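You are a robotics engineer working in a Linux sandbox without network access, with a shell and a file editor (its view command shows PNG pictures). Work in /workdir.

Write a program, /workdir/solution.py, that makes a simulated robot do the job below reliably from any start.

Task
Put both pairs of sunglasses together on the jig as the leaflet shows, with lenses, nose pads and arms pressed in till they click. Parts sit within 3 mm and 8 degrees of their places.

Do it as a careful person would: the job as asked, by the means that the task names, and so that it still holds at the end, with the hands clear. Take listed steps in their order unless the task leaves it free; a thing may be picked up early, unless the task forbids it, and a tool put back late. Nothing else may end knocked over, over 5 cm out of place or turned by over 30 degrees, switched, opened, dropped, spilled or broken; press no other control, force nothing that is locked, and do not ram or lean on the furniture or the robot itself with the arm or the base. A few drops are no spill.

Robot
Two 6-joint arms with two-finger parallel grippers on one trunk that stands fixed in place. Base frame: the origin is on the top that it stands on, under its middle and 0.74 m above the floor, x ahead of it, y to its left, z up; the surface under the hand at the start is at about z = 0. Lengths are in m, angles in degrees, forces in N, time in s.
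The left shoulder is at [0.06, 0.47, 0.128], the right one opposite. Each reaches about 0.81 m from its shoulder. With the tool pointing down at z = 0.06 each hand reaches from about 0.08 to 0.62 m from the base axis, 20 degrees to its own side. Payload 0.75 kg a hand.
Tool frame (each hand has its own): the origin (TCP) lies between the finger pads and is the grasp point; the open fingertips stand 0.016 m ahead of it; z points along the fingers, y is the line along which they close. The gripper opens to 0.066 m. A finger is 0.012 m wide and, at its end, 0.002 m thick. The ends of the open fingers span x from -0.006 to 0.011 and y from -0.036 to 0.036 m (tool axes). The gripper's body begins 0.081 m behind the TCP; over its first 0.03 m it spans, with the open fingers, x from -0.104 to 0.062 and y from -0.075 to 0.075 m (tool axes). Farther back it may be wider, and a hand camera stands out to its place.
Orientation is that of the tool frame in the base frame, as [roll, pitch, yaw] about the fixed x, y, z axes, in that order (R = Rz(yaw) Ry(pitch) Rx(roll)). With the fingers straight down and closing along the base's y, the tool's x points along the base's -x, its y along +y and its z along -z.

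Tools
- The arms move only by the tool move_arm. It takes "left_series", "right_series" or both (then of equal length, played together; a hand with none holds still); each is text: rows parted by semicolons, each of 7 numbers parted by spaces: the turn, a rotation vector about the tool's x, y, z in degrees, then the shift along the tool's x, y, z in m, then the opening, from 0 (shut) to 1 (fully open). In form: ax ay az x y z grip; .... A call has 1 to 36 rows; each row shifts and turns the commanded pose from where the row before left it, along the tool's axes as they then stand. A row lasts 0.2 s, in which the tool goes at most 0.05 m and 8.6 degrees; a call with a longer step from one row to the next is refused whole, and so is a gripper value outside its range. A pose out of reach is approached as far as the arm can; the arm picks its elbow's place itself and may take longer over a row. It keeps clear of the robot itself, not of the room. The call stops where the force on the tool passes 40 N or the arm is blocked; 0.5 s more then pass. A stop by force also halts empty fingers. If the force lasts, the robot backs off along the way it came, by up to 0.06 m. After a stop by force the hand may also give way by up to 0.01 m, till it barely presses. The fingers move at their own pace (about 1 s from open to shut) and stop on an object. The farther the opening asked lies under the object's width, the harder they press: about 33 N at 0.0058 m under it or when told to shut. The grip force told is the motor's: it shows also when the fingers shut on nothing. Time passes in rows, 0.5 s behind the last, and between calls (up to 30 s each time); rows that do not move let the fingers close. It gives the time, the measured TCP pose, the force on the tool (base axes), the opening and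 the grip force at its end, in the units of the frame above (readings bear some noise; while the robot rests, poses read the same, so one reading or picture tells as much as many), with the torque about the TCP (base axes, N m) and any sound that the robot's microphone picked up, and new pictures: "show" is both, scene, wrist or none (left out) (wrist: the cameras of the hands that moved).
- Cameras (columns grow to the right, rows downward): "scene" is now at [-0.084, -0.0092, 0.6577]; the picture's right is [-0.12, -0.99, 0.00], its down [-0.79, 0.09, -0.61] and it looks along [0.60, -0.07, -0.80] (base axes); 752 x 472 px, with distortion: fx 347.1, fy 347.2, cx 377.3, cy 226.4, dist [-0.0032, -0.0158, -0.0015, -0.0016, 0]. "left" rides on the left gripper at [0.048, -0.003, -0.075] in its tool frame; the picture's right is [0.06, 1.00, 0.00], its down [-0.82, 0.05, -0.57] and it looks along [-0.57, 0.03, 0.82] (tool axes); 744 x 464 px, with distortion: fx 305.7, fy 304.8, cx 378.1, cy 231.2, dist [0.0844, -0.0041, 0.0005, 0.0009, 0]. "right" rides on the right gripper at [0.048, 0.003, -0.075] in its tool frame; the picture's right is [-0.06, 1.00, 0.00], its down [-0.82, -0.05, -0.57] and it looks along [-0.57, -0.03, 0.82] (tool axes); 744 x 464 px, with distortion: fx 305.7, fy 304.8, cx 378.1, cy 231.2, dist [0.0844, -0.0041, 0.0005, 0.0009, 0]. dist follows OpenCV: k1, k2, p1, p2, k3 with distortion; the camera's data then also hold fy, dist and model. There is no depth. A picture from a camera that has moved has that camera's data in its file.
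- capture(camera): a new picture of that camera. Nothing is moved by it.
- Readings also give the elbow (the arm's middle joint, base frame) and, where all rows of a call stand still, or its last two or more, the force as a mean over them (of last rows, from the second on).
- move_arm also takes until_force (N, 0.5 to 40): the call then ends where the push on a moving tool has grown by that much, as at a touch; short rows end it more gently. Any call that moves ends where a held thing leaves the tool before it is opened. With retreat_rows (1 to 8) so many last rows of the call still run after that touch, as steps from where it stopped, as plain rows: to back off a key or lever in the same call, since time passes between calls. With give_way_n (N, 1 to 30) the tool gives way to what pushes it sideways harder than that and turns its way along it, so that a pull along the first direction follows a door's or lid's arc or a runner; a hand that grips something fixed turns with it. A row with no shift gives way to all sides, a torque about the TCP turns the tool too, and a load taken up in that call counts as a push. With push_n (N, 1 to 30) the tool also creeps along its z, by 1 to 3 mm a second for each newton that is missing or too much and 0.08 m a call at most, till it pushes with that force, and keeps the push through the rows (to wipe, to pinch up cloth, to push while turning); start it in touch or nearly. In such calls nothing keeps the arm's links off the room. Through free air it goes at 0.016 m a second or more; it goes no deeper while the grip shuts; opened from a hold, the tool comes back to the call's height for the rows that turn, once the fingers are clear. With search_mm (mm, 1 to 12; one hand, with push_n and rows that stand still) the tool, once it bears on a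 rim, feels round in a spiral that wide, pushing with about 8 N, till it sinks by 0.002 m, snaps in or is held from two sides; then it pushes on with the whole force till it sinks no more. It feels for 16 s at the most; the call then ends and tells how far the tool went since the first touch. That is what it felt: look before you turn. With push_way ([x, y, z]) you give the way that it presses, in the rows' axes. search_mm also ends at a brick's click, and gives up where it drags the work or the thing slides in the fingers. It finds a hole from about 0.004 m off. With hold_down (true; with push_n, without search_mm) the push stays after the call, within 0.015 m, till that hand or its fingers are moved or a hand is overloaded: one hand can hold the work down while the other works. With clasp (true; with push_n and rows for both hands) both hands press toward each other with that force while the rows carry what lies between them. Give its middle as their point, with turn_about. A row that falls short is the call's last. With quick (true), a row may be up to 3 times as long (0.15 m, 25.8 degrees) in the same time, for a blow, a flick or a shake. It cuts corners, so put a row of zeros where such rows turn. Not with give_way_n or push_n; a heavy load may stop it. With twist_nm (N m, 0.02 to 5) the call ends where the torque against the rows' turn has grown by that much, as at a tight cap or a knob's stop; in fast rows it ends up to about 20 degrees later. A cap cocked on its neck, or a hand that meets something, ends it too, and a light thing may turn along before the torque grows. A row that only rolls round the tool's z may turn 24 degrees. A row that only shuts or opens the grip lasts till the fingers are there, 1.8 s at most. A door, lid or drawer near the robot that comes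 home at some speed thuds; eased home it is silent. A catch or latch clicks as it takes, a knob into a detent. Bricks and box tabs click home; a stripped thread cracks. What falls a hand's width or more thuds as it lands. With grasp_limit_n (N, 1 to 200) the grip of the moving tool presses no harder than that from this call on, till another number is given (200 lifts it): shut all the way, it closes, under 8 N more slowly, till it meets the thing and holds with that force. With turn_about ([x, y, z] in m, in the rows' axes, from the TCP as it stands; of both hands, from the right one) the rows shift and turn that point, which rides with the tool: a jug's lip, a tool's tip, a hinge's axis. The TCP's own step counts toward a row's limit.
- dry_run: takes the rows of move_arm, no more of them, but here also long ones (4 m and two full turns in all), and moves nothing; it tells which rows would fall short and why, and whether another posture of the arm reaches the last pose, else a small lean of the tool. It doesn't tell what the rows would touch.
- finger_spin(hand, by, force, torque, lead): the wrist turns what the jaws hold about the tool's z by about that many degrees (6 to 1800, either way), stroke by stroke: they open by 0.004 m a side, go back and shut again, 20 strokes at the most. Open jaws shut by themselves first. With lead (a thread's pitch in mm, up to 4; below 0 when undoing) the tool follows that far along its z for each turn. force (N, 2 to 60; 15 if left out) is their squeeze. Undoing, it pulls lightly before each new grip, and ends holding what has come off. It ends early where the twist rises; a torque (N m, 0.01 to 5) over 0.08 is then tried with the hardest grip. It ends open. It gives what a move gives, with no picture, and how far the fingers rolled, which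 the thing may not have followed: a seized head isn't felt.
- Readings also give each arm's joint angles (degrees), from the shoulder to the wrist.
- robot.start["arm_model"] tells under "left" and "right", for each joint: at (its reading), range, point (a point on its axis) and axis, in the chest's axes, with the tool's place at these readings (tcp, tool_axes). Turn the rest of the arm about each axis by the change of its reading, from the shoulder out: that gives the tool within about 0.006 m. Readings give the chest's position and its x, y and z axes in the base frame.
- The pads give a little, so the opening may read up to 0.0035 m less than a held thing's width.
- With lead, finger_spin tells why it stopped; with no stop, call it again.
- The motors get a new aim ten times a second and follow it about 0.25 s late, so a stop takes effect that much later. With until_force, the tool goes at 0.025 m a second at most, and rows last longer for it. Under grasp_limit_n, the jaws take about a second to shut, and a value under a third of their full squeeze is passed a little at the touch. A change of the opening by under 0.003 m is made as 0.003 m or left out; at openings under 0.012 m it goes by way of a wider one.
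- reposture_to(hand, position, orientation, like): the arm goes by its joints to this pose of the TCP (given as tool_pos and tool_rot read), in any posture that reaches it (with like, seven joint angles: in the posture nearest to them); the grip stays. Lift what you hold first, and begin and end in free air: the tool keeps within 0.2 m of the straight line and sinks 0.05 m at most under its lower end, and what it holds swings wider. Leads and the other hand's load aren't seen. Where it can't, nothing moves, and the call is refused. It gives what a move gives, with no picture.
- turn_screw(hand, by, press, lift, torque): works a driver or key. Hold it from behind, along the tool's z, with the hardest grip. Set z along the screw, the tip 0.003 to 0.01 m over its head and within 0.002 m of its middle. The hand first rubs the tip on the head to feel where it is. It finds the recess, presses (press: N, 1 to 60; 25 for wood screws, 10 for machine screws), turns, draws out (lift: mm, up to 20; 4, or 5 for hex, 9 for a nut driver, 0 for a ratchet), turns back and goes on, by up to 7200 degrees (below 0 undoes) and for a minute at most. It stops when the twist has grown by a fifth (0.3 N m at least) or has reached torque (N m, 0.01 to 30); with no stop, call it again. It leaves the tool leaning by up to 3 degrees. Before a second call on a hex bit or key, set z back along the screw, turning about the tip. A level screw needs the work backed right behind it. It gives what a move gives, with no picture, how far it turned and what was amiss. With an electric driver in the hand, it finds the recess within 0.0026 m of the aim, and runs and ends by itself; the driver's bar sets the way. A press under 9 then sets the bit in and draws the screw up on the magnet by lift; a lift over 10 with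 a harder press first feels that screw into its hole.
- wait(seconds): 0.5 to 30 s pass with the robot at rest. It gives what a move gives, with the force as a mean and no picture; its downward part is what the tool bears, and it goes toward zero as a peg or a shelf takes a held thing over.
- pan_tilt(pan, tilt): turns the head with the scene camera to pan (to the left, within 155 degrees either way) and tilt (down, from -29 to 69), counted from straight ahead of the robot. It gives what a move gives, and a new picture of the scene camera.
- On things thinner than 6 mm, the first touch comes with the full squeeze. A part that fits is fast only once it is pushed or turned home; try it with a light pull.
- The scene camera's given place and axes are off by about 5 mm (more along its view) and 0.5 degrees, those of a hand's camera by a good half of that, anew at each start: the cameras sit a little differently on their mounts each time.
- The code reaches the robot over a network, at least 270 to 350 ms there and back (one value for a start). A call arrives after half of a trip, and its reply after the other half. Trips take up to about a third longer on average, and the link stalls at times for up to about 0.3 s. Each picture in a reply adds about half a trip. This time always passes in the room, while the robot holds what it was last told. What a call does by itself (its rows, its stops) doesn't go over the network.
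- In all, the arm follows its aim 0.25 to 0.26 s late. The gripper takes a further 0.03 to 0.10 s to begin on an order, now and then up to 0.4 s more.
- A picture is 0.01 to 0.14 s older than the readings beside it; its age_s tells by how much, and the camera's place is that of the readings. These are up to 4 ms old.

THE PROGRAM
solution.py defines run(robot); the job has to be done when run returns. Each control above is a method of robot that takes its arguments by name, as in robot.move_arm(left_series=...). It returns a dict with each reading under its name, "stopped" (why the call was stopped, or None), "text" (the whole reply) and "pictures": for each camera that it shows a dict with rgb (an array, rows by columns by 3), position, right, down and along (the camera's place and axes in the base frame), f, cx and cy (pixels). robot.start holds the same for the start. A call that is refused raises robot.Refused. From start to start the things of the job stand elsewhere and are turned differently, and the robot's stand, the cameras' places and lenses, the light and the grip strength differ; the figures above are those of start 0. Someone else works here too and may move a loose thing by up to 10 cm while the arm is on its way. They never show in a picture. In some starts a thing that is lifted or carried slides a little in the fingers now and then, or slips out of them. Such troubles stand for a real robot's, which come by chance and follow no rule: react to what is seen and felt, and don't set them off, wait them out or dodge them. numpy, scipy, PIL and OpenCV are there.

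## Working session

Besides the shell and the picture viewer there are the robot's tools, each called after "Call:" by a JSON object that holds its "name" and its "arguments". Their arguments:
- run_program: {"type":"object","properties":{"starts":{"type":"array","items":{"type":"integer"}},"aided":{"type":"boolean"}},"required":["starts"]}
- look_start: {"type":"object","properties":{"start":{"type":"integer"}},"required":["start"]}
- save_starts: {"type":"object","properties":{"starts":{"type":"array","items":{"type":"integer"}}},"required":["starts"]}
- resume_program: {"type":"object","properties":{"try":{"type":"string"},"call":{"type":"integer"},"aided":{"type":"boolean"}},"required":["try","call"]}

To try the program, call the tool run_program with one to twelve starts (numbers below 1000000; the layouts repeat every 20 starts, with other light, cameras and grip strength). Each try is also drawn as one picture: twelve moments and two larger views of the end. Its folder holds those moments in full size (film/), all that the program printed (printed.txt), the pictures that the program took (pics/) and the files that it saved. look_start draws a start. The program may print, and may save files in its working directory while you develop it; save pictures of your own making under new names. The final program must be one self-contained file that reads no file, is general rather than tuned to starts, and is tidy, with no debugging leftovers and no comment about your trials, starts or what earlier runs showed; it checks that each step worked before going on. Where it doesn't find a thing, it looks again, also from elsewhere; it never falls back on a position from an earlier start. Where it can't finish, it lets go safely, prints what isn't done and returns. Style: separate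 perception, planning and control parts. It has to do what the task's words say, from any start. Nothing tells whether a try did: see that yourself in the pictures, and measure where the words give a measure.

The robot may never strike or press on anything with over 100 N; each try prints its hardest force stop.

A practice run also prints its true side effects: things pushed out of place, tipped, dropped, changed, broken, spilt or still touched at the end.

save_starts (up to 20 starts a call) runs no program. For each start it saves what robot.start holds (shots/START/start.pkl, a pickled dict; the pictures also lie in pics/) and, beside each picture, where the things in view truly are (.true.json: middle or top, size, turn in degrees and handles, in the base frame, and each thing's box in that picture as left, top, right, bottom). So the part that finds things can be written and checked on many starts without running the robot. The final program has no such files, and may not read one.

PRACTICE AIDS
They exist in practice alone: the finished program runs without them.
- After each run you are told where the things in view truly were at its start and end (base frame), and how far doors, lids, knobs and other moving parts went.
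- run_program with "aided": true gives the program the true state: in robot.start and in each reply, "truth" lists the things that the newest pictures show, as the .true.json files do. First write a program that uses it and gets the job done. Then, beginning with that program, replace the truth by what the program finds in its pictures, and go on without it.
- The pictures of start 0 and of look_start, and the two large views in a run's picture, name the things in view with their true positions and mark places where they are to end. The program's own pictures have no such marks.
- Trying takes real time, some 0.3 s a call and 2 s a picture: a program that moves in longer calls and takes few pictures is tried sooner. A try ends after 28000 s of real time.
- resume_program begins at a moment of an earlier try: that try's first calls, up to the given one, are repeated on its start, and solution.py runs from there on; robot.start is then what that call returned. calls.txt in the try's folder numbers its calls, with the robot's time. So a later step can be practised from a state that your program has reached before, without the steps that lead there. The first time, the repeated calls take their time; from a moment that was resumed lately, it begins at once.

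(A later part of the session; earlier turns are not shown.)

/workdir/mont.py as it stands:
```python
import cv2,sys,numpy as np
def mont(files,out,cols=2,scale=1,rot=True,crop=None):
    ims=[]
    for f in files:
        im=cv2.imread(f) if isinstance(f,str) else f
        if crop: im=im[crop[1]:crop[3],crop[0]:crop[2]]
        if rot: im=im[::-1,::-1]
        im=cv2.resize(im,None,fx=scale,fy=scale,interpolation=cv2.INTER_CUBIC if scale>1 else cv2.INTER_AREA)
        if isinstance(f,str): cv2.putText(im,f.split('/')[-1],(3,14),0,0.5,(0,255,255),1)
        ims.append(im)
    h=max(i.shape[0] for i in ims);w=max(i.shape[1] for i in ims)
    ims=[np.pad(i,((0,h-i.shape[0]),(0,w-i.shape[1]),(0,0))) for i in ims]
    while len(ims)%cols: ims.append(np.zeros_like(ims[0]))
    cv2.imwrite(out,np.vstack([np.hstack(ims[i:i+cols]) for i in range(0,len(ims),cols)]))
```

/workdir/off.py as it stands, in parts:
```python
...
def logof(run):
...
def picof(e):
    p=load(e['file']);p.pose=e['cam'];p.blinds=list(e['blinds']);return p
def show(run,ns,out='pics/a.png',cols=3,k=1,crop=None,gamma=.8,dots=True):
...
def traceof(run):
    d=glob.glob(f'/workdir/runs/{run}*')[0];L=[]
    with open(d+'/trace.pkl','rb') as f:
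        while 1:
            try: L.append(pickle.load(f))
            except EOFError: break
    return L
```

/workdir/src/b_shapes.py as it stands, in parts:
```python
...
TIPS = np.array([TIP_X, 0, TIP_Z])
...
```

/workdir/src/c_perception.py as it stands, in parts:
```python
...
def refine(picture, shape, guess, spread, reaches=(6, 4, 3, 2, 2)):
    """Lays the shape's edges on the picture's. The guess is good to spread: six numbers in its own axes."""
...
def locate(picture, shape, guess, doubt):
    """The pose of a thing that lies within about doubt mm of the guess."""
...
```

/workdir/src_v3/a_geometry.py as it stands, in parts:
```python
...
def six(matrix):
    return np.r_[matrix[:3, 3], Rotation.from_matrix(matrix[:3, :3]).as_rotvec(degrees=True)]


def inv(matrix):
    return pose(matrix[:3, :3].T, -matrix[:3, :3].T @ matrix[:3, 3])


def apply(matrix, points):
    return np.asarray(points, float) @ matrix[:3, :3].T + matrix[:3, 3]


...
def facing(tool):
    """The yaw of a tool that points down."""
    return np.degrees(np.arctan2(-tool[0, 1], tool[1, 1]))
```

View /workdir/pics/a.png

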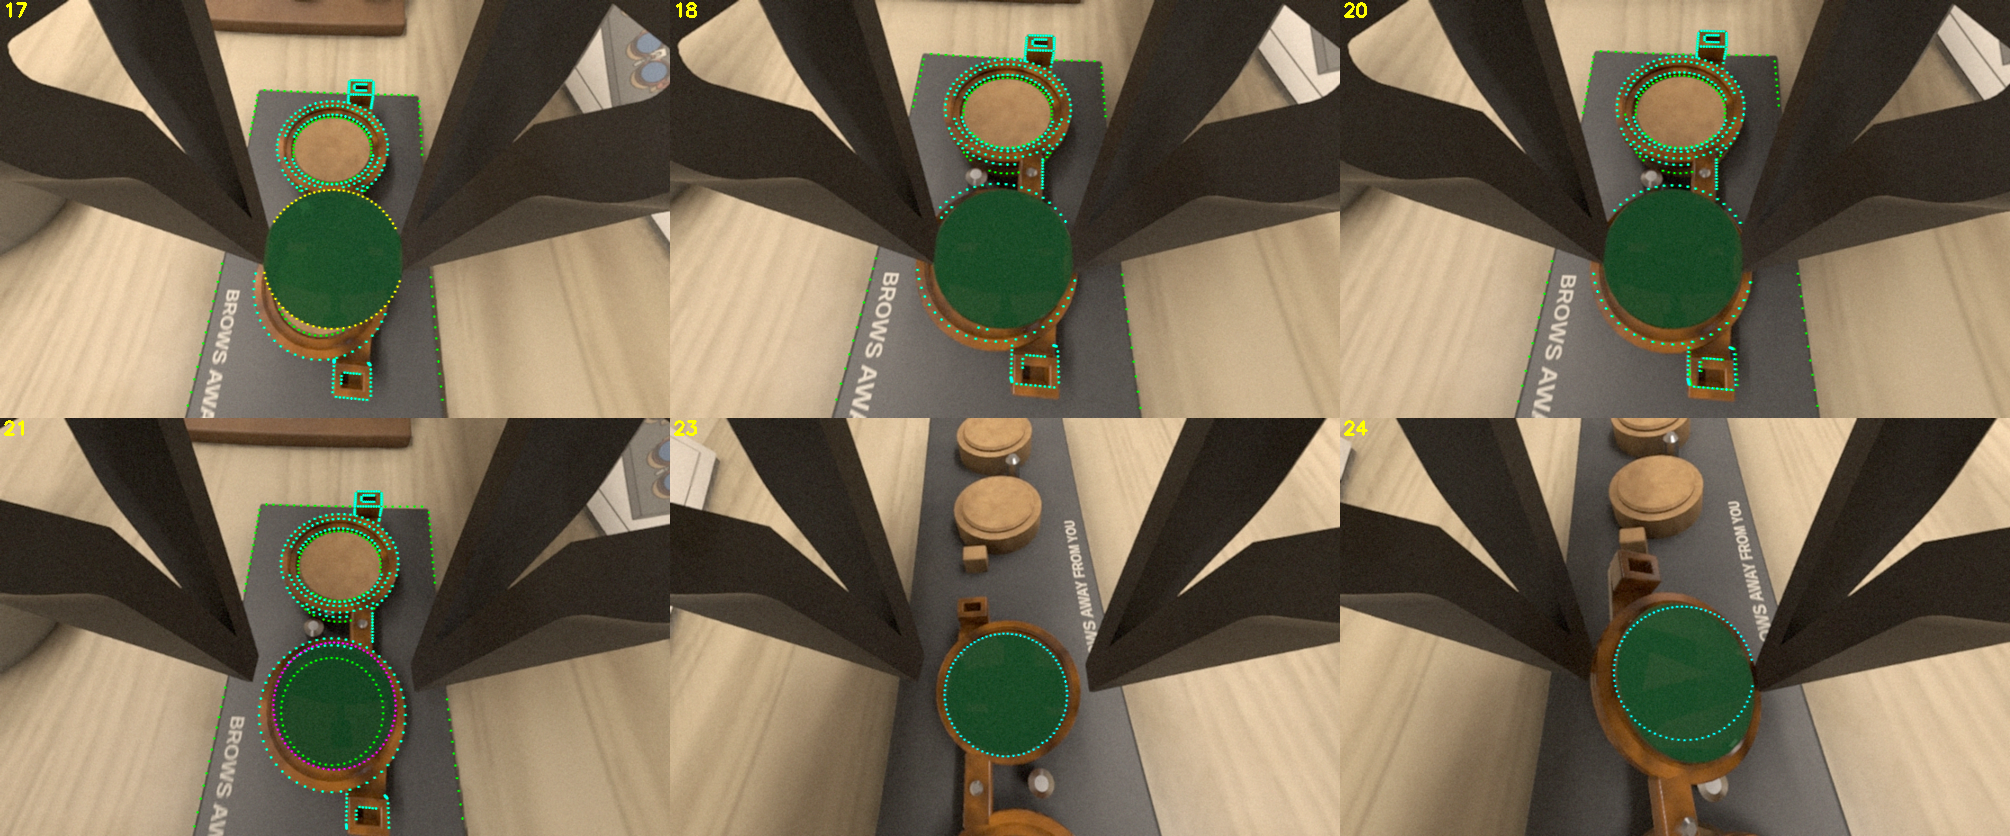

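```bash
cd /workdir && grep -A14 "== coral lens \[  0.  -33" runs/034_start2/printed.txt | cut -c1-110 | head -8; grep -B1 -A4 "== coral" runs/034_start2/printed.txt | grep board | cut -c1-110; python - <<'E'
exec(open('off.py').read())
L=logof('034_start2')
for e in L:
    if e['name']=='board' and e['side']=='right' and e['n']<108: print(e['n'],e['time'],[(t['centre'][:2],t['yaw']) for t in e['truth'] if t['name']=='coral parts board'],end=';')
show('034_start2',[113,116],cols=2,k=1)
E
```

```text
== coral lens [  0.  -33.5   2.5] 749.1
   plan [  13.43    1.   -105.    120.  ]
   way 4 12
   77 board  0.44 156 [  2.6  -11.71  14.97  -0.24  -1.55  -2.44]
coral lens: the board is not where it was
   round 0.7650663942798774 [349.51   4.85   2.63  -0.7    0.22   0.2 ] 0.7959830866807611 [ 317.66 -345.21   
   78 jig    0.71 530 [-2.97  4.52  0.1   2.48 -2.39  3.29]
   79 board  0.68 493 [ 1.68  3.15  2.86  0.19 -2.27  2.71]
   59 board  0.88 976 [ 2.64  4.53  2.32  0.73 -2.19  2.7 ]
   60 board  0.89 650 [-2.67  1.12  1.72  0.3   0.33  0.28]
   69 board  0.84 194 [ 3.55 -1.24 -4.15  0.5   0.9   0.19]
   70 board  0.88 191 [-1.65 -1.2   0.4  -0.47 -0.13  0.16]
   77 board  0.44 156 [  2.6  -11.71  14.97  -0.24  -1.55  -2.44]
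coral lens: the board is not where it was
59 571.4 [([0.299, -0.314], -97.0)];60 577.8 [([0.299, -0.314], -97.0)];61 581.0 [([0.299, -0.314], -97.0)];62 591.0 [([0.299, -0.314], -97.0)];69 660.6 [([0.299, -0.314], -97.0)];70 663.7 [([0.299, -0.314], -97.0)];71 673.5 [([0.299, -0.314], -97.0)];77 755.5 [([0.301, -0.322], -97.0)];79 783.4 [([0.312, -0.347], -94.0)];80 790.6 [([0.312, -0.347], -94.0)];82 818.0 [([0.312, -0.347], -94.0)];83 825.2 [([0.312, -0.347], -94.0)];85 851.9 [([0.312, -0.347], -94.0)];86 858.9 [([0.312, -0.347], -94.0)];88 885.6 [([0.312, -0.347], -94.0)];89 892.5 [([0.312, -0.347], -94.0)];91 919.4 [([0.312, -0.347], -94.0)];92 926.6 [([0.312, -0.347], -94.0)];94 953.8 [([0.312, -0.347], -94.0)];95 960.8 [([0.312, -0.347], -94.0)];97 987.8 [([0.312, -0.347], -94.0)];98 994.7 [([0.312, -0.347], -94.0)];100 1021.4 [([0.312, -0.347], -94.0)];101 1028.3 [([0.312, -0.347], -94.0)];103 1055.1 [([0.312, -0.347], -94.0)];104 1062.0 [([0.312, -0.347], -94.0)];106 1088.4 [([0.312, -0.347], -94.0)];107 1095.3 [([0.312, -0.347], -94.0)];
```

View /workdir/pics/a.png

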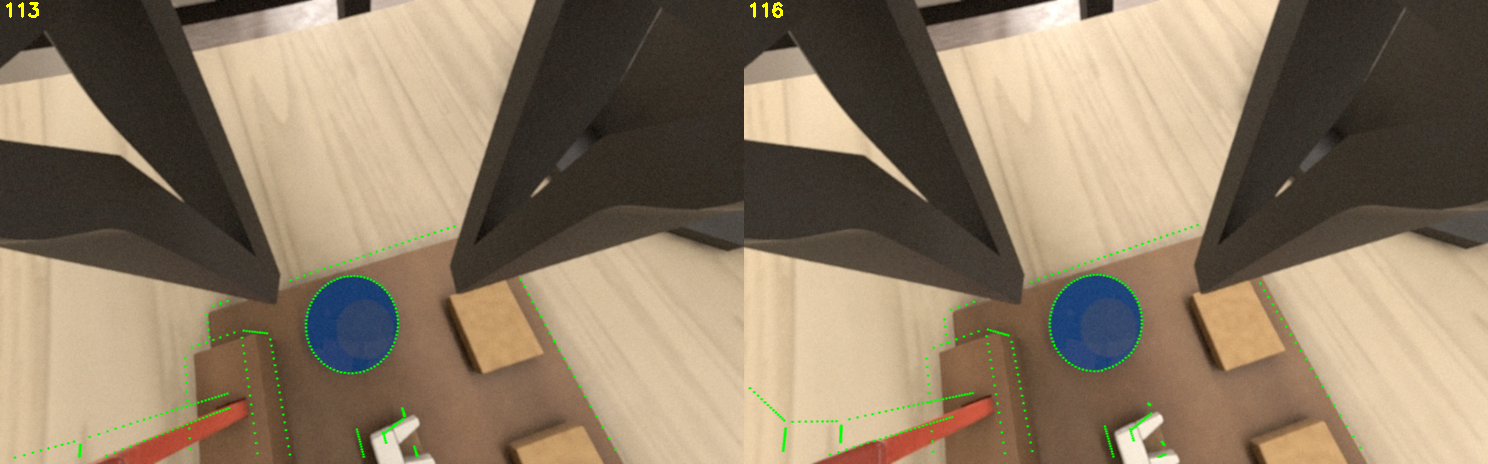

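```bash
cd /workdir && python - <<'E'
exec(open('off.py').read())
np.set_printoptions(precision=1,suppress=True,linewidth=190)
T=traceof('034_start2')
for t in T:
    if 745<t['t']<785: print(t['t'],t['joints'],t['force'],apply(t['pose'],TIPS),'%.0f'%facing(t['pose']),t['opening'])
L=logof('034_start2')
for e in L:
    if e['n'] in(76,77,78) and e['name'] in('board','jig'): print(e['n'],e['time'],[(t['name'][6:],t['centre'],t['yaw'],t['tilt']) for t in e['truth'] if 'coral' in t['name']])
E
```

```text
746.5 [ 56.3  33.9   0.   74.3  -2.   70.  143.3] [ 1.1  1.9 20.2] [347.6 -47.1  35. ] -86 0.0
747.5 [ 56.3  34.    0.   74.1  -2.1  70.3 143.3] [1.1 0.8 3.5] [347.6 -47.1  35.3] -86 0.0
749.1 [ 56.3  33.1   0.   72.3  -2.   74.4 143.3] [ 1.2  0.4 -3.2] [344.9 -50.8  51.9] -86 0.0
754.2 [ 12.9 -20.4   0.  136.5  14.1  55.5 111.4] [-4.2  1.2  7.1] [ 298.9 -367.4   90.6] -106 54.9
755.5 [ 12.9 -20.4   0.  136.5  14.1  55.5 111.5] [-3.3  2.6  7.2] [ 299.  -367.4   90.7] -106 55.0
757.9 [ 13.  -20.5   0.  136.5  14.1  55.6 112. ] [1.1 2.3 3.5] [ 298.8 -367.    91.1] -106 55.0
759.3 [ 13.1 -20.6   0.  136.5  14.1  55.7 112. ] [-0.2  2.3  3.4] [ 298.7 -366.9   91.5] -106 61.6
761.4 [  9.9 -25.7   0.  131.6  14.1  66.6 111.4] [ 0.9  0.  -3. ] [ 290.9 -377.6  135.3] -106 62.1
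762.4 [  9.9 -25.6   0.  131.7  14.1  66.7 111.3] [0.6 0.3 2.8] [ 289.9 -377.8  134.2] -106 62.1
766.7 [  8.4 -28.1   0.  114.8   0.1  94.8   8.4] [-0.4  0.3 -2.6] [ 259.1 -439.4  222.9] 0 62.1
776.5 [56.8 22.8  0.  74.9  0.3 83.7 56.3] [-3.6 -6.1 -1.9] [308.9 -82.5 125.8] 0 62.1
777.7 [56.9 23.2  0.  74.4  0.  84.2 56.6] [-4.1 -6.3 -1.8] [309.4 -82.1 125.7] 0 62.1
782.2 [ 33.  -20.2   0.  116.3  -1.1  84.6  36.4] [4.4 2.2 1.1] [ 266.3 -338.1  182.8] -3 62.1
783.4 [ 33.  -20.2   0.  116.4  -1.1  84.6  36.4] [3.7 2.8 1.2] [ 266.  -338.3  182.6] -3 62.1
76 722.6 [('sunglasses front', [0.35, -0.086, 0.036], -90.0, 0), ('sunglasses arm', [0.355, -0.286, 0.08], -97.0, 1), ('sunglasses arm', [0.346, -0.356, 0.08], -97.0, 1), ('parts board', [0.299, -0.314, 0.022], -97.0, 0)]
77 755.5 [('sunglasses front', [0.35, -0.086, 0.036], -90.0, 0), ('sunglasses arm', [0.364, -0.306, 0.103], -98.0, 13), ('sunglasses arm', [0.356, -0.376, 0.09], -97.0, 16), ('parts board', [0.301, -0.322, 0.046], -97.0, 12)]
78 777.7 [('sunglasses front', [0.35, -0.086, 0.036], -90.0, 0), ('sunglasses arm', [0.366, -0.315, 0.079], -94.0, 2), ('sunglasses arm', [0.361, -0.385, 0.08], -94.0, 2), ('parts board', [0.312, -0.347, 0.022], -94.0, 0)]
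```

```bash
cd /workdir && ls runs/034_start2/film; python - <<'E'
exec(open('off.py').read())
show('034_start2',[77],cols=1,k=1,dots=False)
a=cv2.imread('pics/a.png');fs=sorted(glob.glob('runs/034_start2/film/*.png'),key=lambda f:abs(int(f.split('_')[-1][:-5])-755));b=cv2.imread(fs[0]);print(fs[0],b.shape)
b=cv2.resize(b,None,fx=464/b.shape[0],fy=464/b.shape[0]);cv2.imwrite('pics/a.png',np.hstack([a,b]))
E
grep -n "75[0-9]\.[0-9]" runs/034_start2/calls.txt | cut -c1-900 | head -3
```

```text
00_0s.png
01_52s.png
02_103s.png
03_170s.png
04_270s.png
05_423s.png
06_685s.png
07_802s.png
08_938s.png
09_1073s.png
10_1207s.png
11_1341s.png
runs/034_start2/film/07_802s.png (400, 640, 3)
370:370 754.2 s move_arm
371:371 755.5 s move_arm
372:372 757.9 s move_arm
```

View /workdir/pics/a.png

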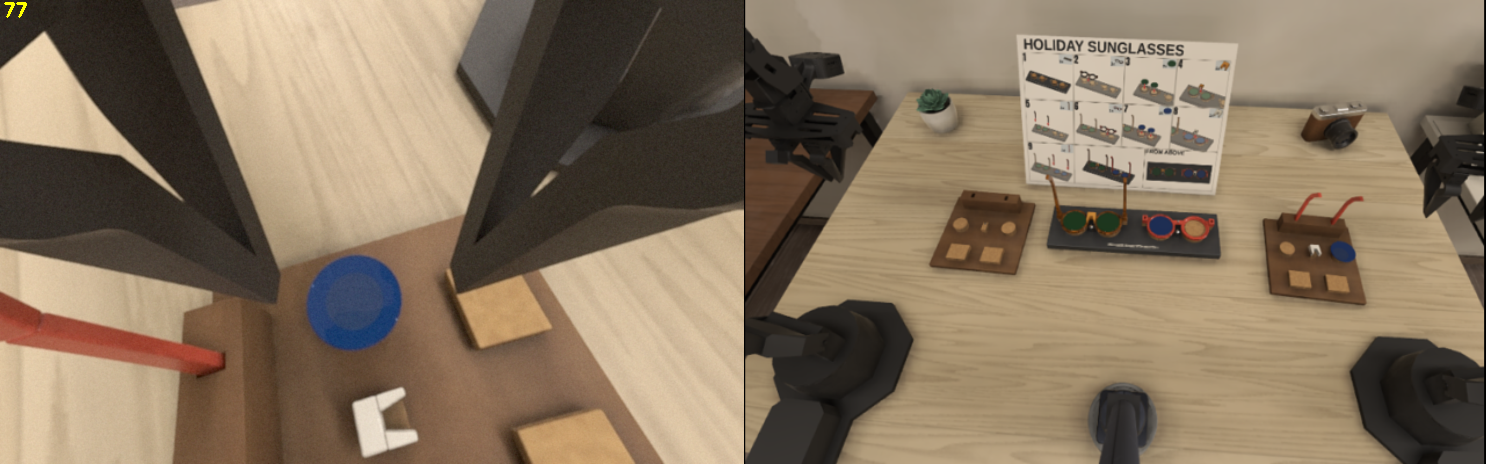

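```bash
cd /workdir && awk '/== tortoiseshell lens/{c++} c>=2' runs/034_start4/printed.txt | sed -n 11,26p | cut -c1-130;  python - <<'E'
exec(open('off.py').read())
np.set_printoptions(precision=1,suppress=True,linewidth=190)
T=traceof('034_start4')
for t in T:
    if 255<t['t']<298: print(t['t'],t['joints'],apply(t['pose'],TIPS),'%.0f %.1f'%(facing(t['pose']),t['opening']))
L=logof('034_start4');last=0
for e in L:
    if 24<e['n']<37 and e['n']!=last and e['truth']: last=e['n'];print(e['n'],e['time'],[(t['centre'],t['tilt']) for t in e['truth'] if 'green' in t['name']])
E
awk '/== tortoiseshell arm/{c++} c>=1' runs/034_start8/printed.txt | awk '/== coral/{exit} {print}' | grep -E "settle|miss|off|sink" | cut -c1-90 | tail -28
```

```text
   grip 44.1 [-0.44  0.17  0.19  0.16 -0.16  1.34] [-0.12 -0.01  0.08 -0.03  0.06 -0.4 ]
   30 held   1.00  63 [-0.98  0.19  0.32  1.37 -1.67 -0.  ]
   -> held 265.1
   way 12 11
   31 held   0.83  52 [-0.02 -0.05 -0.02 -0.35  1.14  0.  ]
   31 jig    0.56 303 [ 4.51  3.21  4.64 -0.21  1.37  0.99]
tortoiseshell lens: the jig is not where it was
   way 4 24
   round 0.5841325196163906 [206.35 -98.2    1.03  -0.07  -1.04   0.7 ] 0.8956043956043956 [163.94 228.14  -1.97  -0.1   -1.42   1
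   way 2 24
!! 294.4 stopped in row 18 (left hand): the held thing left the tool; the commanded pose is now the measured one []
tortoiseshell lens: stopped in row 18 (left hand): the held thing left the tool; the commanded pose is now the measured one
   32 jig    0.51 297 [-2.79 -1.1  -0.5   1.84 -4.36  1.51]
tortoiseshell lens: the jig is not where it was
   33 gone   0.00   0 [0. 0. 0. 0. 0. 0.]
   34 scene  0.00   0 [0. 0. 0. 0. 0. 0.]
256.8 [ 61.6 -20.5   0.  152.4  -2.2  36.5 162.7] [168.4 277.5  19.3] 100 54.9
258.5 [ 61.5 -20.5   0.  152.4  -2.2  36.4 162.4] [168.4 277.5  19.3] 100 54.9
260.4 [ 61.4 -20.5   0.  152.5  -2.   36.4 162.7] [168.4 277.6  19.3] 100 44.1
261.9 [ 61.2 -22.6   0.  151.6  -1.9  40.3 162.3] [167.2 281.8  28.7] 100 44.1
263.2 [ 61.2 -22.7   0.  151.5  -1.9  40.4 162.3] [167.4 281.6  29. ] 100 44.1
265.1 [ 61.9 -31.2   0.  147.6  -1.9  52.8 162.6] [162.1 288.6  71.5] 100 44.1
273.4 [ 76.6  41.3   0.   52.5  -7.5 100.1 -18.9] [201.    3.7  88. ] -95 44.1
274.7 [ 76.6  41.3   0.   52.7  -7.5 100.  -18.9] [201.2   3.4  87. ] -95 44.1
277.4 [ 76.6  41.5   0.   52.8  -7.5  99.8 -18.9] [201.2   3.3  84.4] -95 44.1
279.2 [ 76.6  41.7   0.   46.6  -7.5 106.5 -19.7] [200.2   4.3 116.6] -95 44.1
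280.3 [ 76.6  41.8   0.   46.5  -7.5 106.6 -19.7] [200.2   4.4 115.5] -95 44.1
285.2 [  8.5 -29.2   0.  114.9   0.3  95.1   8.5] [255.6 439.2 226.4] 0 44.1
294.4 [78.  28.2  0.  66.3 -1.4 86.3 78.7] [163.2  -8.5 125.4] 1 0.0
295.5 [78.  28.2  0.  66.3 -1.4 86.3 78.7] [163.2  -8.7 125.5] 1 0.0
297.4 [78.  28.2  0.  66.2 -1.4 86.3 78.7] [163.3  -9.  125.8] 1 54.6
25 219.3 [([0.166, 0.276, 0.023], 0), ([0.198, -0.048, 0.037], 5)]
26 224.8 [([0.166, 0.276, 0.023], 0), ([0.198, -0.048, 0.037], 5)]
27 231.3 [([0.166, 0.276, 0.023], 0), ([0.198, -0.048, 0.037], 5)]
28 234.4 [([0.166, 0.276, 0.023], 0), ([0.198, -0.048, 0.037], 5)]
29 239.3 [([0.166, 0.276, 0.023], 0), ([0.198, -0.048, 0.037], 5)]
30 263.2 [([0.163, 0.279, 0.033], 1), ([0.198, -0.048, 0.037], 5)]
31 274.7 [([0.197, 0.005, 0.089], 3), ([0.198, -0.048, 0.037], 5)]
32 303.3 [([0.133, 0.018, 0.011], 26), ([0.191, -0.049, 0.036], 11)]
33 311.4 [([0.133, 0.018, 0.011], 26), ([0.191, -0.049, 0.036], 11)]
34 315.9 [([0.133, 0.018, 0.011], 26), ([0.191, -0.049, 0.036], 11)]
35 322.3 [([0.133, 0.018, 0.011], 26), ([0.191, -0.049, 0.036], 11)]
36 342.8 [([0.133, 0.018, 0.011], 26), ([0.191, -0.049, 0.036], 11)]
   settle 9 21s [ 0.24 -0.67] -1.59 [-0.13 -0.14 -0.27] [-0.4   0.64]
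   miss [0.86 0.57] -2.85
   settle 9 21s [ 0.23 -0.41] -0.73 [-0.66  0.62  0.34] [-0.54  0.57]
   miss [-0.93 -1.34] 0.83
   settle 9 21s [ 0.63 -0.36] -0.07 [-0.63  0.02  0.47] [-0.56  0.51]
   miss [0.47 0.1 ] -0.07
   sink [ 4.83  3.63  2.84  2.33  2.33 -0.45]
   off [0.1  0.02 2.85]
   settle 3 7s [ 1.18 -1.48] 0.30 [ 0.09 -0.28 -0.68] [-0.12  0.32]
   settle 1 2s [ 0.17 -0.22] 0.64 [-0.11  0.29 -0.44] [-0.1   0.23]
   settle 4 10s [0.25 0.4 ] 0.80 [-0.14  0.19  0.12] [-0.22  0.1 ]
   miss [-0.37  0.8 ] 1.37
   settle 6 20s [ 0.23 -0.03] 0.40 [ 0.17 -0.15  0.43] [-0.07 -0.16]
   miss [ 0.4  -0.14] 0.36
   sink [5.26 2.97 2.87 2.67]
   off [0.17 1.19 5.96]
   off seen [-0.28  1.11  6.3 ]
   settle 1 2s [-0.34 -0.19] -0.23 [ 0.04 -0.38 -0.53] [-0.07 -0.12]
   miss [0.1 0.1] 0.82
   sink [5.72 4.33 4.24 4.24]
   off [ 0.95 -1.71  7.57]
   off seen [ 1.09 -1.43  7.46]
   settle 1 2s [0.63 0.81] -0.29 [-0.33 -0.37  0.21] [-0.03 -0.14]
   miss [0.16 0.48] 0.26
   settle 3 9s [-0.22 -0.07] 0.88 [-0.5   0.4   0.02] [-0.06 -0.04]
   miss [0.01 0.1 ] 0.82
   sink [ 5.72  3.42 -2.02]
   off [-1.14  1.36  1.25]
```

```bash
cd /workdir && cat > t2.py <<'E'
exec(open('off.py').read())
np.set_printoptions(precision=1,suppress=True,linewidth=170)
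for run,mx in (('034_start4',21),('034_start2',76),('034_start6',22),('034_start8',75)):
  L=logof(run);N=0;D=[]
  for e in L:
    if e['name'] in('jig','board') and e['file'] and e['n']<=mx:
        p=picof(e);S=e['shape'];old=refine(p,S,e['pose'],[.01]*6,(2,));d=six(inv(e['guess'])@e['pose'])
        if np.linalg.norm(d[:3])>4.5: continue
        t0=time.time();f=locate(p,S,e['guess'],4);t0=time.time()-t0;N+=1
        tip=apply(inv(e['pose'])@e['tool'],TIPS);dd=apply(inv(f.pose)@e['tool'],TIPS)-tip;D.append(dd)
        if np.linalg.norm(dd)>.8: print(run,e['n'],e['name'],'%.2f %d -> %.2f %d'%(old.share,old.count,f.share,f.count),dd,'%.2fs'%t0)
  print(run,N,np.median(np.abs(D),0))
E
python t2.py | cut -c1-200
```

```text
034_start4 18 jig 0.64 283 -> 0.85 362 [ 0.1  2.4 -0.5] 0.38s
034_start4 19 jig 0.59 261 -> 0.78 333 [ 0.3  2.3 -0.8] 0.36s
034_start4 20 jig 0.60 264 -> 0.76 324 [ 0.7  2.3 -0.8] 0.37s
034_start4 14 [0. 0. 0.]
034_start2 5 board 0.54 339 -> 0.87 548 [-1.2 -0.7 -0.6] 0.43s
034_start2 29 jig 0.66 306 -> 0.77 358 [-0.6 -0.1 -0.6] 0.46s
034_start2 30 jig 0.66 311 -> 0.77 364 [-0.7 -0.1 -0.7] 0.50s
034_start2 65 jig 0.75 62 -> 0.77 63 [-1.   0.  -0.1] 0.60s
034_start2 50 [0. 0. 0.]
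034_start6 16 [0. 0. 0.]
034_start8 56 [0. 0. 0.]
```

```bash
cd /workdir && ls && wc -l src/*.py && cat mk.sh && cat src/a_geometry.py src/b_shapes.py
```

```text
ba.py
ba_board.py
ba_jig.py
board.pkl
board2.pkl
body.py
bun.py
clear.py
fing.pkl
fing.py
fing2.py
geo.py
hyst.npy
jig.pkl
kin.py
lay.pkl
lib0.py
lib1.py
mk.sh
mont.py
off.py
par.pkl
par2.pkl
pics
plot.py
rep.py
runs
shots
solution.py
src
src_v1
src_v2
src_v3
start0
t.py
t2.py
t3.py
tab.py
   81 src/a_geometry.py
  249 src/b_shapes.py
  205 src/c_perception.py
  212 src/d_control.py
   12 src/dev.py
   39 src/devrun.py
  147 src/e_planning.py
    5 src/exp.py
  420 src/f_job.py
 1370 total
cd /workdir/src && cat a_geometry.py b_shapes.py c_perception.py d_control.py e_planning.py f_job.py devrun.py ${1:-/dev/null} > ../solution.py
"""Puts two pairs of sunglasses together on the jig, in the leaflet's order.

Lengths are in mm and angles in degrees, except in the calls to the robot. A pose is a 4 x 4 matrix.
The parts of this file: geometry, shapes, perception, control, planning, the job.
"""
import cv2
import numpy as np
from scipy.spatial import ConvexHull
from scipy.spatial.transform import Rotation

# ======================================================================================================
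# Geometry
# ======================================================================================================

UP = np.array([0.0, 0.0, 1.0])


def pose(axes=np.eye(3), place=(0, 0, 0)):
    matrix = np.eye(4)
    matrix[:3, :3], matrix[:3, 3] = axes, place
    return matrix


def shift(x=0.0, y=0.0, z=0.0):
    return pose(place=(x, y, z))


def turn(x=0.0, y=0.0, z=0.0):
    """The turn by a rotation vector."""
    return pose(Rotation.from_rotvec([x, y, z], degrees=True).as_matrix())


def step(six):
    """The pose that six numbers stand for: a shift, then a rotation vector."""
    return shift(*six[:3]) @ turn(*six[3:])


def six(matrix):
    return np.r_[matrix[:3, 3], Rotation.from_matrix(matrix[:3, :3]).as_rotvec(degrees=True)]


def inv(matrix):
    return pose(matrix[:3, :3].T, -matrix[:3, :3].T @ matrix[:3, 3])


def apply(matrix, points):
    return np.asarray(points, float) @ matrix[:3, :3].T + matrix[:3, 3]


def unit(vectors):
    return vectors / np.maximum(np.linalg.norm(vectors, axis=-1, keepdims=True), 1e-12)


def gap(start, end):
    """The shift and the turn, in the outer frame's axes, that lead from one pose to another."""
    return six(pose(end[:3, :3] @ start[:3, :3].T, end[:3, 3] - start[:3, 3]))


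def moved(start, by):
    """A pose shifted, and turned about its own origin, in the outer frame's axes."""
    return pose(turn(*by[3:])[:3, :3] @ start[:3, :3], start[:3, 3] + by[:3])


def heading(matrix):
    return np.degrees(np.arctan2(matrix[1, 0], matrix[0, 0]))


def tilt(matrix):
    return np.degrees(np.arccos(np.clip(matrix[2, 2], -1, 1)))


def fingers_down(yaw=0.0, pitch=0.0):
    """The tool pointing down, its camera facing along yaw; pitch leans the fingertips that way."""
    return turn(z=yaw) @ turn(y=180 - pitch)


def facing(tool):
    """The yaw of a tool that points down."""
    return np.degrees(np.arctan2(-tool[0, 1], tool[1, 1]))


# ======================================================================================================
# Shapes: what the things look like. In each frame x points away from the robot, y left and z up.
# ======================================================================================================

HOLLOW = -1.0


class Shape:
    """Points on a thing's edges, and the upright prisms that can hide them."""

    def __init__(self):
        self.points, self.along, self.side_a, self.side_b, self.rounding = (np.zeros((0, 3)) for _ in range(5))
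        self.prisms = []

    def edge(self, *values):
        """Adds points, the edge's direction, the normals of its two faces and its radius (below 0: a hollow edge)."""
        for name, value in zip(("points", "along", "side_a", "side_b", "rounding"), values):
            setattr(self, name, np.vstack([getattr(self, name), np.broadcast_to(value, values[0].shape)]))

    def line(self, start, end, side_a, side_b, spacing=2.0, rounding=0.0):
        start, end = np.array(start, float), np.array(end, float)
        count = max(3, int(np.linalg.norm(end - start) / spacing))
        share = (np.arange(count)[:, None] + 1.0) / (count + 1)
        self.edge(start + share * (end - start), unit(end - start), side_a, side_b, rounding)

    def circle(self, x, y, z, radius, facing=1, outer=1, rounding=0.0, count=56):
        angle = (np.arange(count) + 0.5) * 2 * np.pi / count
        out = np.c_[np.cos(angle), np.sin(angle), 0 * angle]
        self.edge([x, y, z] + radius * out, np.cross(UP, out), outer * out, facing * UP, rounding)

    def outline(self, corners, z, facing=1, outer=1, spacing=2.0, rounding=0.0):
        """Level edges between corners that run counterclockwise."""
        for start, end in zip(corners[:-1], corners[1:]):
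            out = np.cross(unit(np.r_[np.subtract(end, start), 0]), UP)
            self.line((*start, z), (*end, z), outer * out, facing * UP, spacing, rounding)

    def box(self, x, y, half_x, half_y, low, high, spacing=2.0, rounding=0.0, stands=True):
        corners = rectangle(x, y, half_x, half_y)
        self.outline(corners, high, spacing=spacing, rounding=rounding)
        self.outline(corners, low, 1 if stands else -1, spacing=spacing, rounding=HOLLOW if stands else rounding)
        for cx, cy in corners[:4]:
            self.line((cx, cy, low), (cx, cy, high), [np.sign(cx - x), 0, 0], [0, np.sign(cy - y), 0], spacing, rounding)
        self.block(x, y, half_x, half_y, low, high)

    def block(self, x, y, half_x, half_y, low, high):
        self.prisms.append(("block", np.array([x, y, low]), high - low, half_x, half_y))

    def ring(self, x, y, inner, outer, low, high):
        self.prisms.append(("ring", np.array([x, y, low]), high - low, inner, outer))

    def add(self, other, place=(0, 0, 0)):
        self.edge(other.points + place, other.along, other.side_a, other.side_b, other.rounding)
        return self.behind(other, place)

    def behind(self, other, place):
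        """Lets another shape hide this one."""
        self.prisms += [(kind, foot + place, *size) for kind, foot, *size in other.prisms]
        return self

    def contour(self, eye):
        """Where the edges seem to lie from this place, which on a rounded one depends on the line of sight."""
        sight, both = unit(eye - self.points), self.side_a + self.side_b
        grazing = unit(np.cross(self.along, sight))
        grazing *= np.sign((grazing * both).sum(1))[:, None]
        in_full_view = np.minimum((sight * self.side_a).sum(1), (sight * self.side_b).sum(1)) > 0
        return self.points + np.maximum(self.rounding, 0) * (np.where(in_full_view[:, None], unit(both), grazing) - both)

    def seen_from(self, eye):
        """Which edge points show clearly from this place."""
        sight = unit(eye - self.points)
        a, b = (sight * self.side_a).sum(1), (sight * self.side_b).sum(1)
        less, more = np.minimum(a, b), np.maximum(a, b)
        seen = np.where(self.rounding[:, 0] < 0, less > 0.15, (more > 0.01) & ((less <= 0.01) | (less > 0.3)))
        rise = np.where(np.abs(sight[:, 2]) < 1e-3, 1e-3, sight[:, 2])
        for kind, foot, height, u, v in self.prisms:
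            levels = foot[2] + np.linspace(0.1, height - 0.1, int(np.clip(height / 1.5, 3, 12)))
            reach = (levels[:, None] - self.points[:, 2]) / rise
            x = self.points[:, 0] + reach * sight[:, 0] - foot[0]
            y = self.points[:, 1] + reach * sight[:, 1] - foot[1]
            if kind == "ring":
                inside = (x * x + y * y < (v - 0.2) ** 2) & (np.hypot(x, y) > u + 0.2)
            else:
                inside = (np.abs(x) < u - 0.2) & (np.abs(y) < v - 0.2)
            seen &= ~(inside & (reach > 0.3)).any(0)
        return seen

    def hulls(self):
        """Corner points of convex bodies that together cover the thing."""
        angle = np.arange(16) * np.pi / 8
        bodies = []
        for kind, foot, height, u, v in self.prisms:
            base = v * np.c_[np.cos(angle), np.sin(angle)] if kind == "ring" else rectangle(0, 0, u, v)
            bodies.append(foot + [(x, y, z) for x, y in base for z in (0, height)])
        return bodies


def rectangle(x, y, half_x, half_y):
    return [(x + i * half_x, y + j * half_y) for i, j in ((-1, -1), (1, -1), (1, 1), (-1, 1), (-1, -1))]


RIM_Y, RIM_RADIUS, RIM_HEIGHT, LEDGE = 33.5, 27.52, 5.4, 2.5
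SOCKET_X, SOCKET_Y, SOCKET_TOP = 13.05, 65.55, 10.55
PEG_X, BRIDGE_TOP = 11.0, 4.9
LENS_RADIUS, LENS_HEIGHT = 22.87, 3.0
PAD_HALF_WIDTH, PAD_HEIGHT = 8.55, 9.7
ARM_HALF_WIDTH, TENON = 2.5, 7.0
NEST_Y, NEST_Z = 85.0, 30.0


def socket_shape():
    """The origin is where the tip of an arm's tenon is to be."""
    shape = Shape()
    shape.box(0, 0, 6.3, 4.82, TENON - SOCKET_TOP, TENON, 1.3, 0.27, stands=False)
    shape.outline(rectangle(0, 0, 3.56, 2.06), TENON + 0.01, outer=-1, spacing=1.1)
    return shape


def front_shape():
    """The origin lies between the rims' middles, at their underside."""
    shape = Shape()
    for side in (-1, 1):
        y = side * RIM_Y
        shape.circle(0, y, RIM_HEIGHT, RIM_RADIUS, rounding=0.25)
        shape.circle(0, y, 0, RIM_RADIUS, facing=-1, rounding=0.6)
        shape.circle(0, y, RIM_HEIGHT, 24.37, outer=-1)
        shape.circle(0, y, LEDGE + 0.1, 20.92, outer=-1)
        shape.ring(0, y, 24.37, RIM_RADIUS, 0, RIM_HEIGHT)
        shape.ring(0, y, 20.92, RIM_RADIUS, 0, LEDGE + 0.1)
        shape.add(socket_shape(), (SOCKET_X, side * SOCKET_Y, SOCKET_TOP - TENON))
        shape.block(SOCKET_X, side * 61, 6.25, 3, 0, RIM_HEIGHT)
    shape.outline([(15.7, -8), (15.7, 8)], BRIDGE_TOP, spacing=1.5, rounding=0.25)
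    shape.outline([(6.6, 6), (6.6, -6)], BRIDGE_TOP, spacing=1.5, rounding=0.25)
    shape.block(PEG_X, 0, 4.5, 12, 0, BRIDGE_TOP)
    return shape


def lens_shape():
    """The origin is the middle of the underside."""
    shape = Shape()
    shape.circle(0, 0, LENS_HEIGHT, LENS_RADIUS, rounding=1.08, count=80)
    shape.circle(0, 0, 0, LENS_RADIUS, facing=-1, rounding=1.08, count=80)
    shape.ring(0, 0, -1, LENS_RADIUS - 0.3, 0, LENS_HEIGHT)
    return shape


def pad_shape():
    """The origin is the middle of the body's underside; the legs point toward the robot."""
    shape, w, top, toward = Shape(), PAD_HALF_WIDTH, PAD_HEIGHT, [-1, 0, 0]
    shape.outline([(-15.9, -w), (4.7, -w), (4.7, w), (-15.9, w)], top, spacing=0.9, rounding=0.4)
    shape.line((-4.7, -2.8, 0), (-4.7, 2.8, 0), toward, -UP, 0.9, 0.4)
    shape.block(0, 0, 4.6, w - 0.1, 0.3, top - 0.4)
    for side in (-1, 1):
        shape.line((-4.7, side * 2.9, top), (-15.9, side * 5.7, top - 0.2), [-0.24, -0.97 * side, 0], UP, 0.9, 0.4)
        shape.line((-15.9, side * 5.7, 1.1), (-15.9, side * w, 1.1), toward, -UP, 0.7, 0.4)
        for y, out in ((5.7, -1), (w, 1)):
            shape.line((-15.9, side * y, 1.1), (-15.9, side * y, top), toward, [0, side * out, 0], 1.6, 0.4)
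        shape.block(-10.2, side * 7.1, 5.6, 1.35, 1.5, top - 0.6)
    return shape


def arm_shape():
    """The origin is the tip of the tenon; the hook leans toward the robot."""
    shape, flat = Shape(), np.array([1, 0, 1])
    near = np.array([(-4.6, 2.65, TENON), (-3.3, 2.35, 95), (-10.8, 2.33, 115), (-27.5, 2.33, 138.4)])
    far = np.array([(4.6, 2.65, TENON), (3.3, 2.35, 95), (-3.2, 2.33, 115), (-18.5, 2.33, 139)])
    for corners, facing in ((near, -1), (far, 1)):
        for low, high in zip(corners[:-1], corners[1:]):
            out = facing * unit(np.cross([0, 1, 0], (high - low) * flat))
            for side in (-1, 1):
                shape.line(low * [1, side, 1], high * [1, side, 1], out, [0, side, 0], 2.2, 0.2)
        shape.line(corners[0] * [1, -0.8, 1], corners[0] * [1, 0.8, 1], [facing, 0, 0], -UP, 0.25, 0.2)
        shape.line(corners[-1] * [1, -1, 1], corners[-1], out, UP, 0.5, 0.2)
    for notch in near[1:3]:
        shape.line(notch * [1, -0.7, 1], notch * [1, 0.7, 1], [-1, 0, 0], [-1, 0, 0], 0.2, HOLLOW)
    for side in (-1, 1):
        shape.line(near[-1] * [1, side, 1], far[-1] * [1, side, 1], UP, [0, side, 0], 1.3, 0.2)
    shape.block(0, 0, 3.3, ARM_HALF_WIDTH, TENON + 0.5, 95)
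    shape.block(0, 0, 3.2, 1.7, 0.5, TENON + 0.5)
    return shape


def board_shape():
    """The origin is on the table under the board's middle."""
    shape = Shape()
    shape.box(0, 0, 85, 85, 0, 9.7, 4.1, 2.1)
    shape.box(65.2, 0, 12, 59.9, 9.7, 43.5, 3.3, 0.3)
    for side in (-1, 1):
        shape.block(-55, side * RIM_Y, 16, 18, 9.7, 20)
    return shape


def jig_shape():
    """The origin is on the table under the jig's middle."""
    shape = Shape()
    shape.box(0, 0, 50, 170, 0, 18.2, 4.3, 2.5)
    for nest in (-NEST_Y, NEST_Y):
        for side in (-1, 1):
            y = nest + side * RIM_Y
            shape.circle(0, y, NEST_Z, 24.5)
            shape.circle(0, y, NEST_Z + 1.8, 19.9)
            shape.circle(0, y, 18.2, 24.5, rounding=HOLLOW)
            shape.ring(0, y, -1, 24.5, 18.2, NEST_Z)
            shape.ring(0, y, -1, 19.9, NEST_Z, NEST_Z + 1.8)
            shape.box(SOCKET_X, nest + side * SOCKET_Y, 5.75, 4.5, 18.2, NEST_Z - 0.1, rounding=0.2)
        shape.ring(-10, nest, -1, 4.5, 18.2, 35)
    return shape


TIP_Z = 15.5          # the fingertips, ahead of the TCP
TIP_X = 4.0           # the middle of their ends
TIPS = np.array([TIP_X, 0, TIP_Z])
PINCH = TIPS - [0, 0, 3]
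TIP_FAR, TIP_NEAR = np.array([-1.0, -0.2, 15.1]), np.array([8.95, 0.1, 15.95])
FAR_EDGE, NEAR_EDGE = np.array([-0.366, 0.102, -1.0]), np.array([0.196, 0.454, -1.0])


def finger_outlines(opening):
    """Each finger's outline as its own camera sees it, in the tool frame, from the far root to the near one."""
    bend = TIP_NEAR + 36 * NEAR_EDGE
    line = np.array([TIP_FAR + 62 * FAR_EDGE, TIP_FAR, TIP_NEAR, bend, bend + [0, 90, 0]]) + [0, opening / 2, 0]
    return line, line * [1, -1, 1]


def fingers_shape(opening):
    shape = Shape()
    for root, far, near, bend, _ in finger_outlines(opening):
        for start, end, spacing in ((far, far + 0.6 * (root - far), 2.5), (far, near, 1), (near, bend, 2.5)):
            shape.line(start, end, [0.6, 0, -0.8], [-0.6, 0, 0.8], spacing)
    return shape


def finger_bodies(opening):
    """Convex bodies that together cover the fingers in their camera's picture."""
    return [body for root, far, near, bend, beyond in finger_outlines(opening)
            for body in (np.array([root, far, near, bend]), np.array([root, bend, beyond, root + beyond - bend]))]


def hand_boxes(opening):
    """Boxes that cover the hand, as rows of lowest and highest x, y and z in the tool frame."""
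    boxes = [(-25, 25, -75, 75, -125, -81), (-104, -55, -25, 25, -140, -96), (-60, -25, -20, 20, -140, -110),
             (25, 62, -13, 13, -88, -60), (-30, 30, -30, 30, -220, -110)]
    for up in range(6, 97, 6):
        far, near = TIP_FAR + up * FAR_EDGE, TIP_NEAR + up * NEAR_EDGE
        for side in (-1, 1):
            ys = sorted(side * (opening / 2 + np.array([0, min(near[1] + 2, 21)])))
            boxes.append((max(far[0], -24), min(near[0], 24), *ys, TIP_Z - up, TIP_Z - up + 6))
    return np.array(boxes, float)
```

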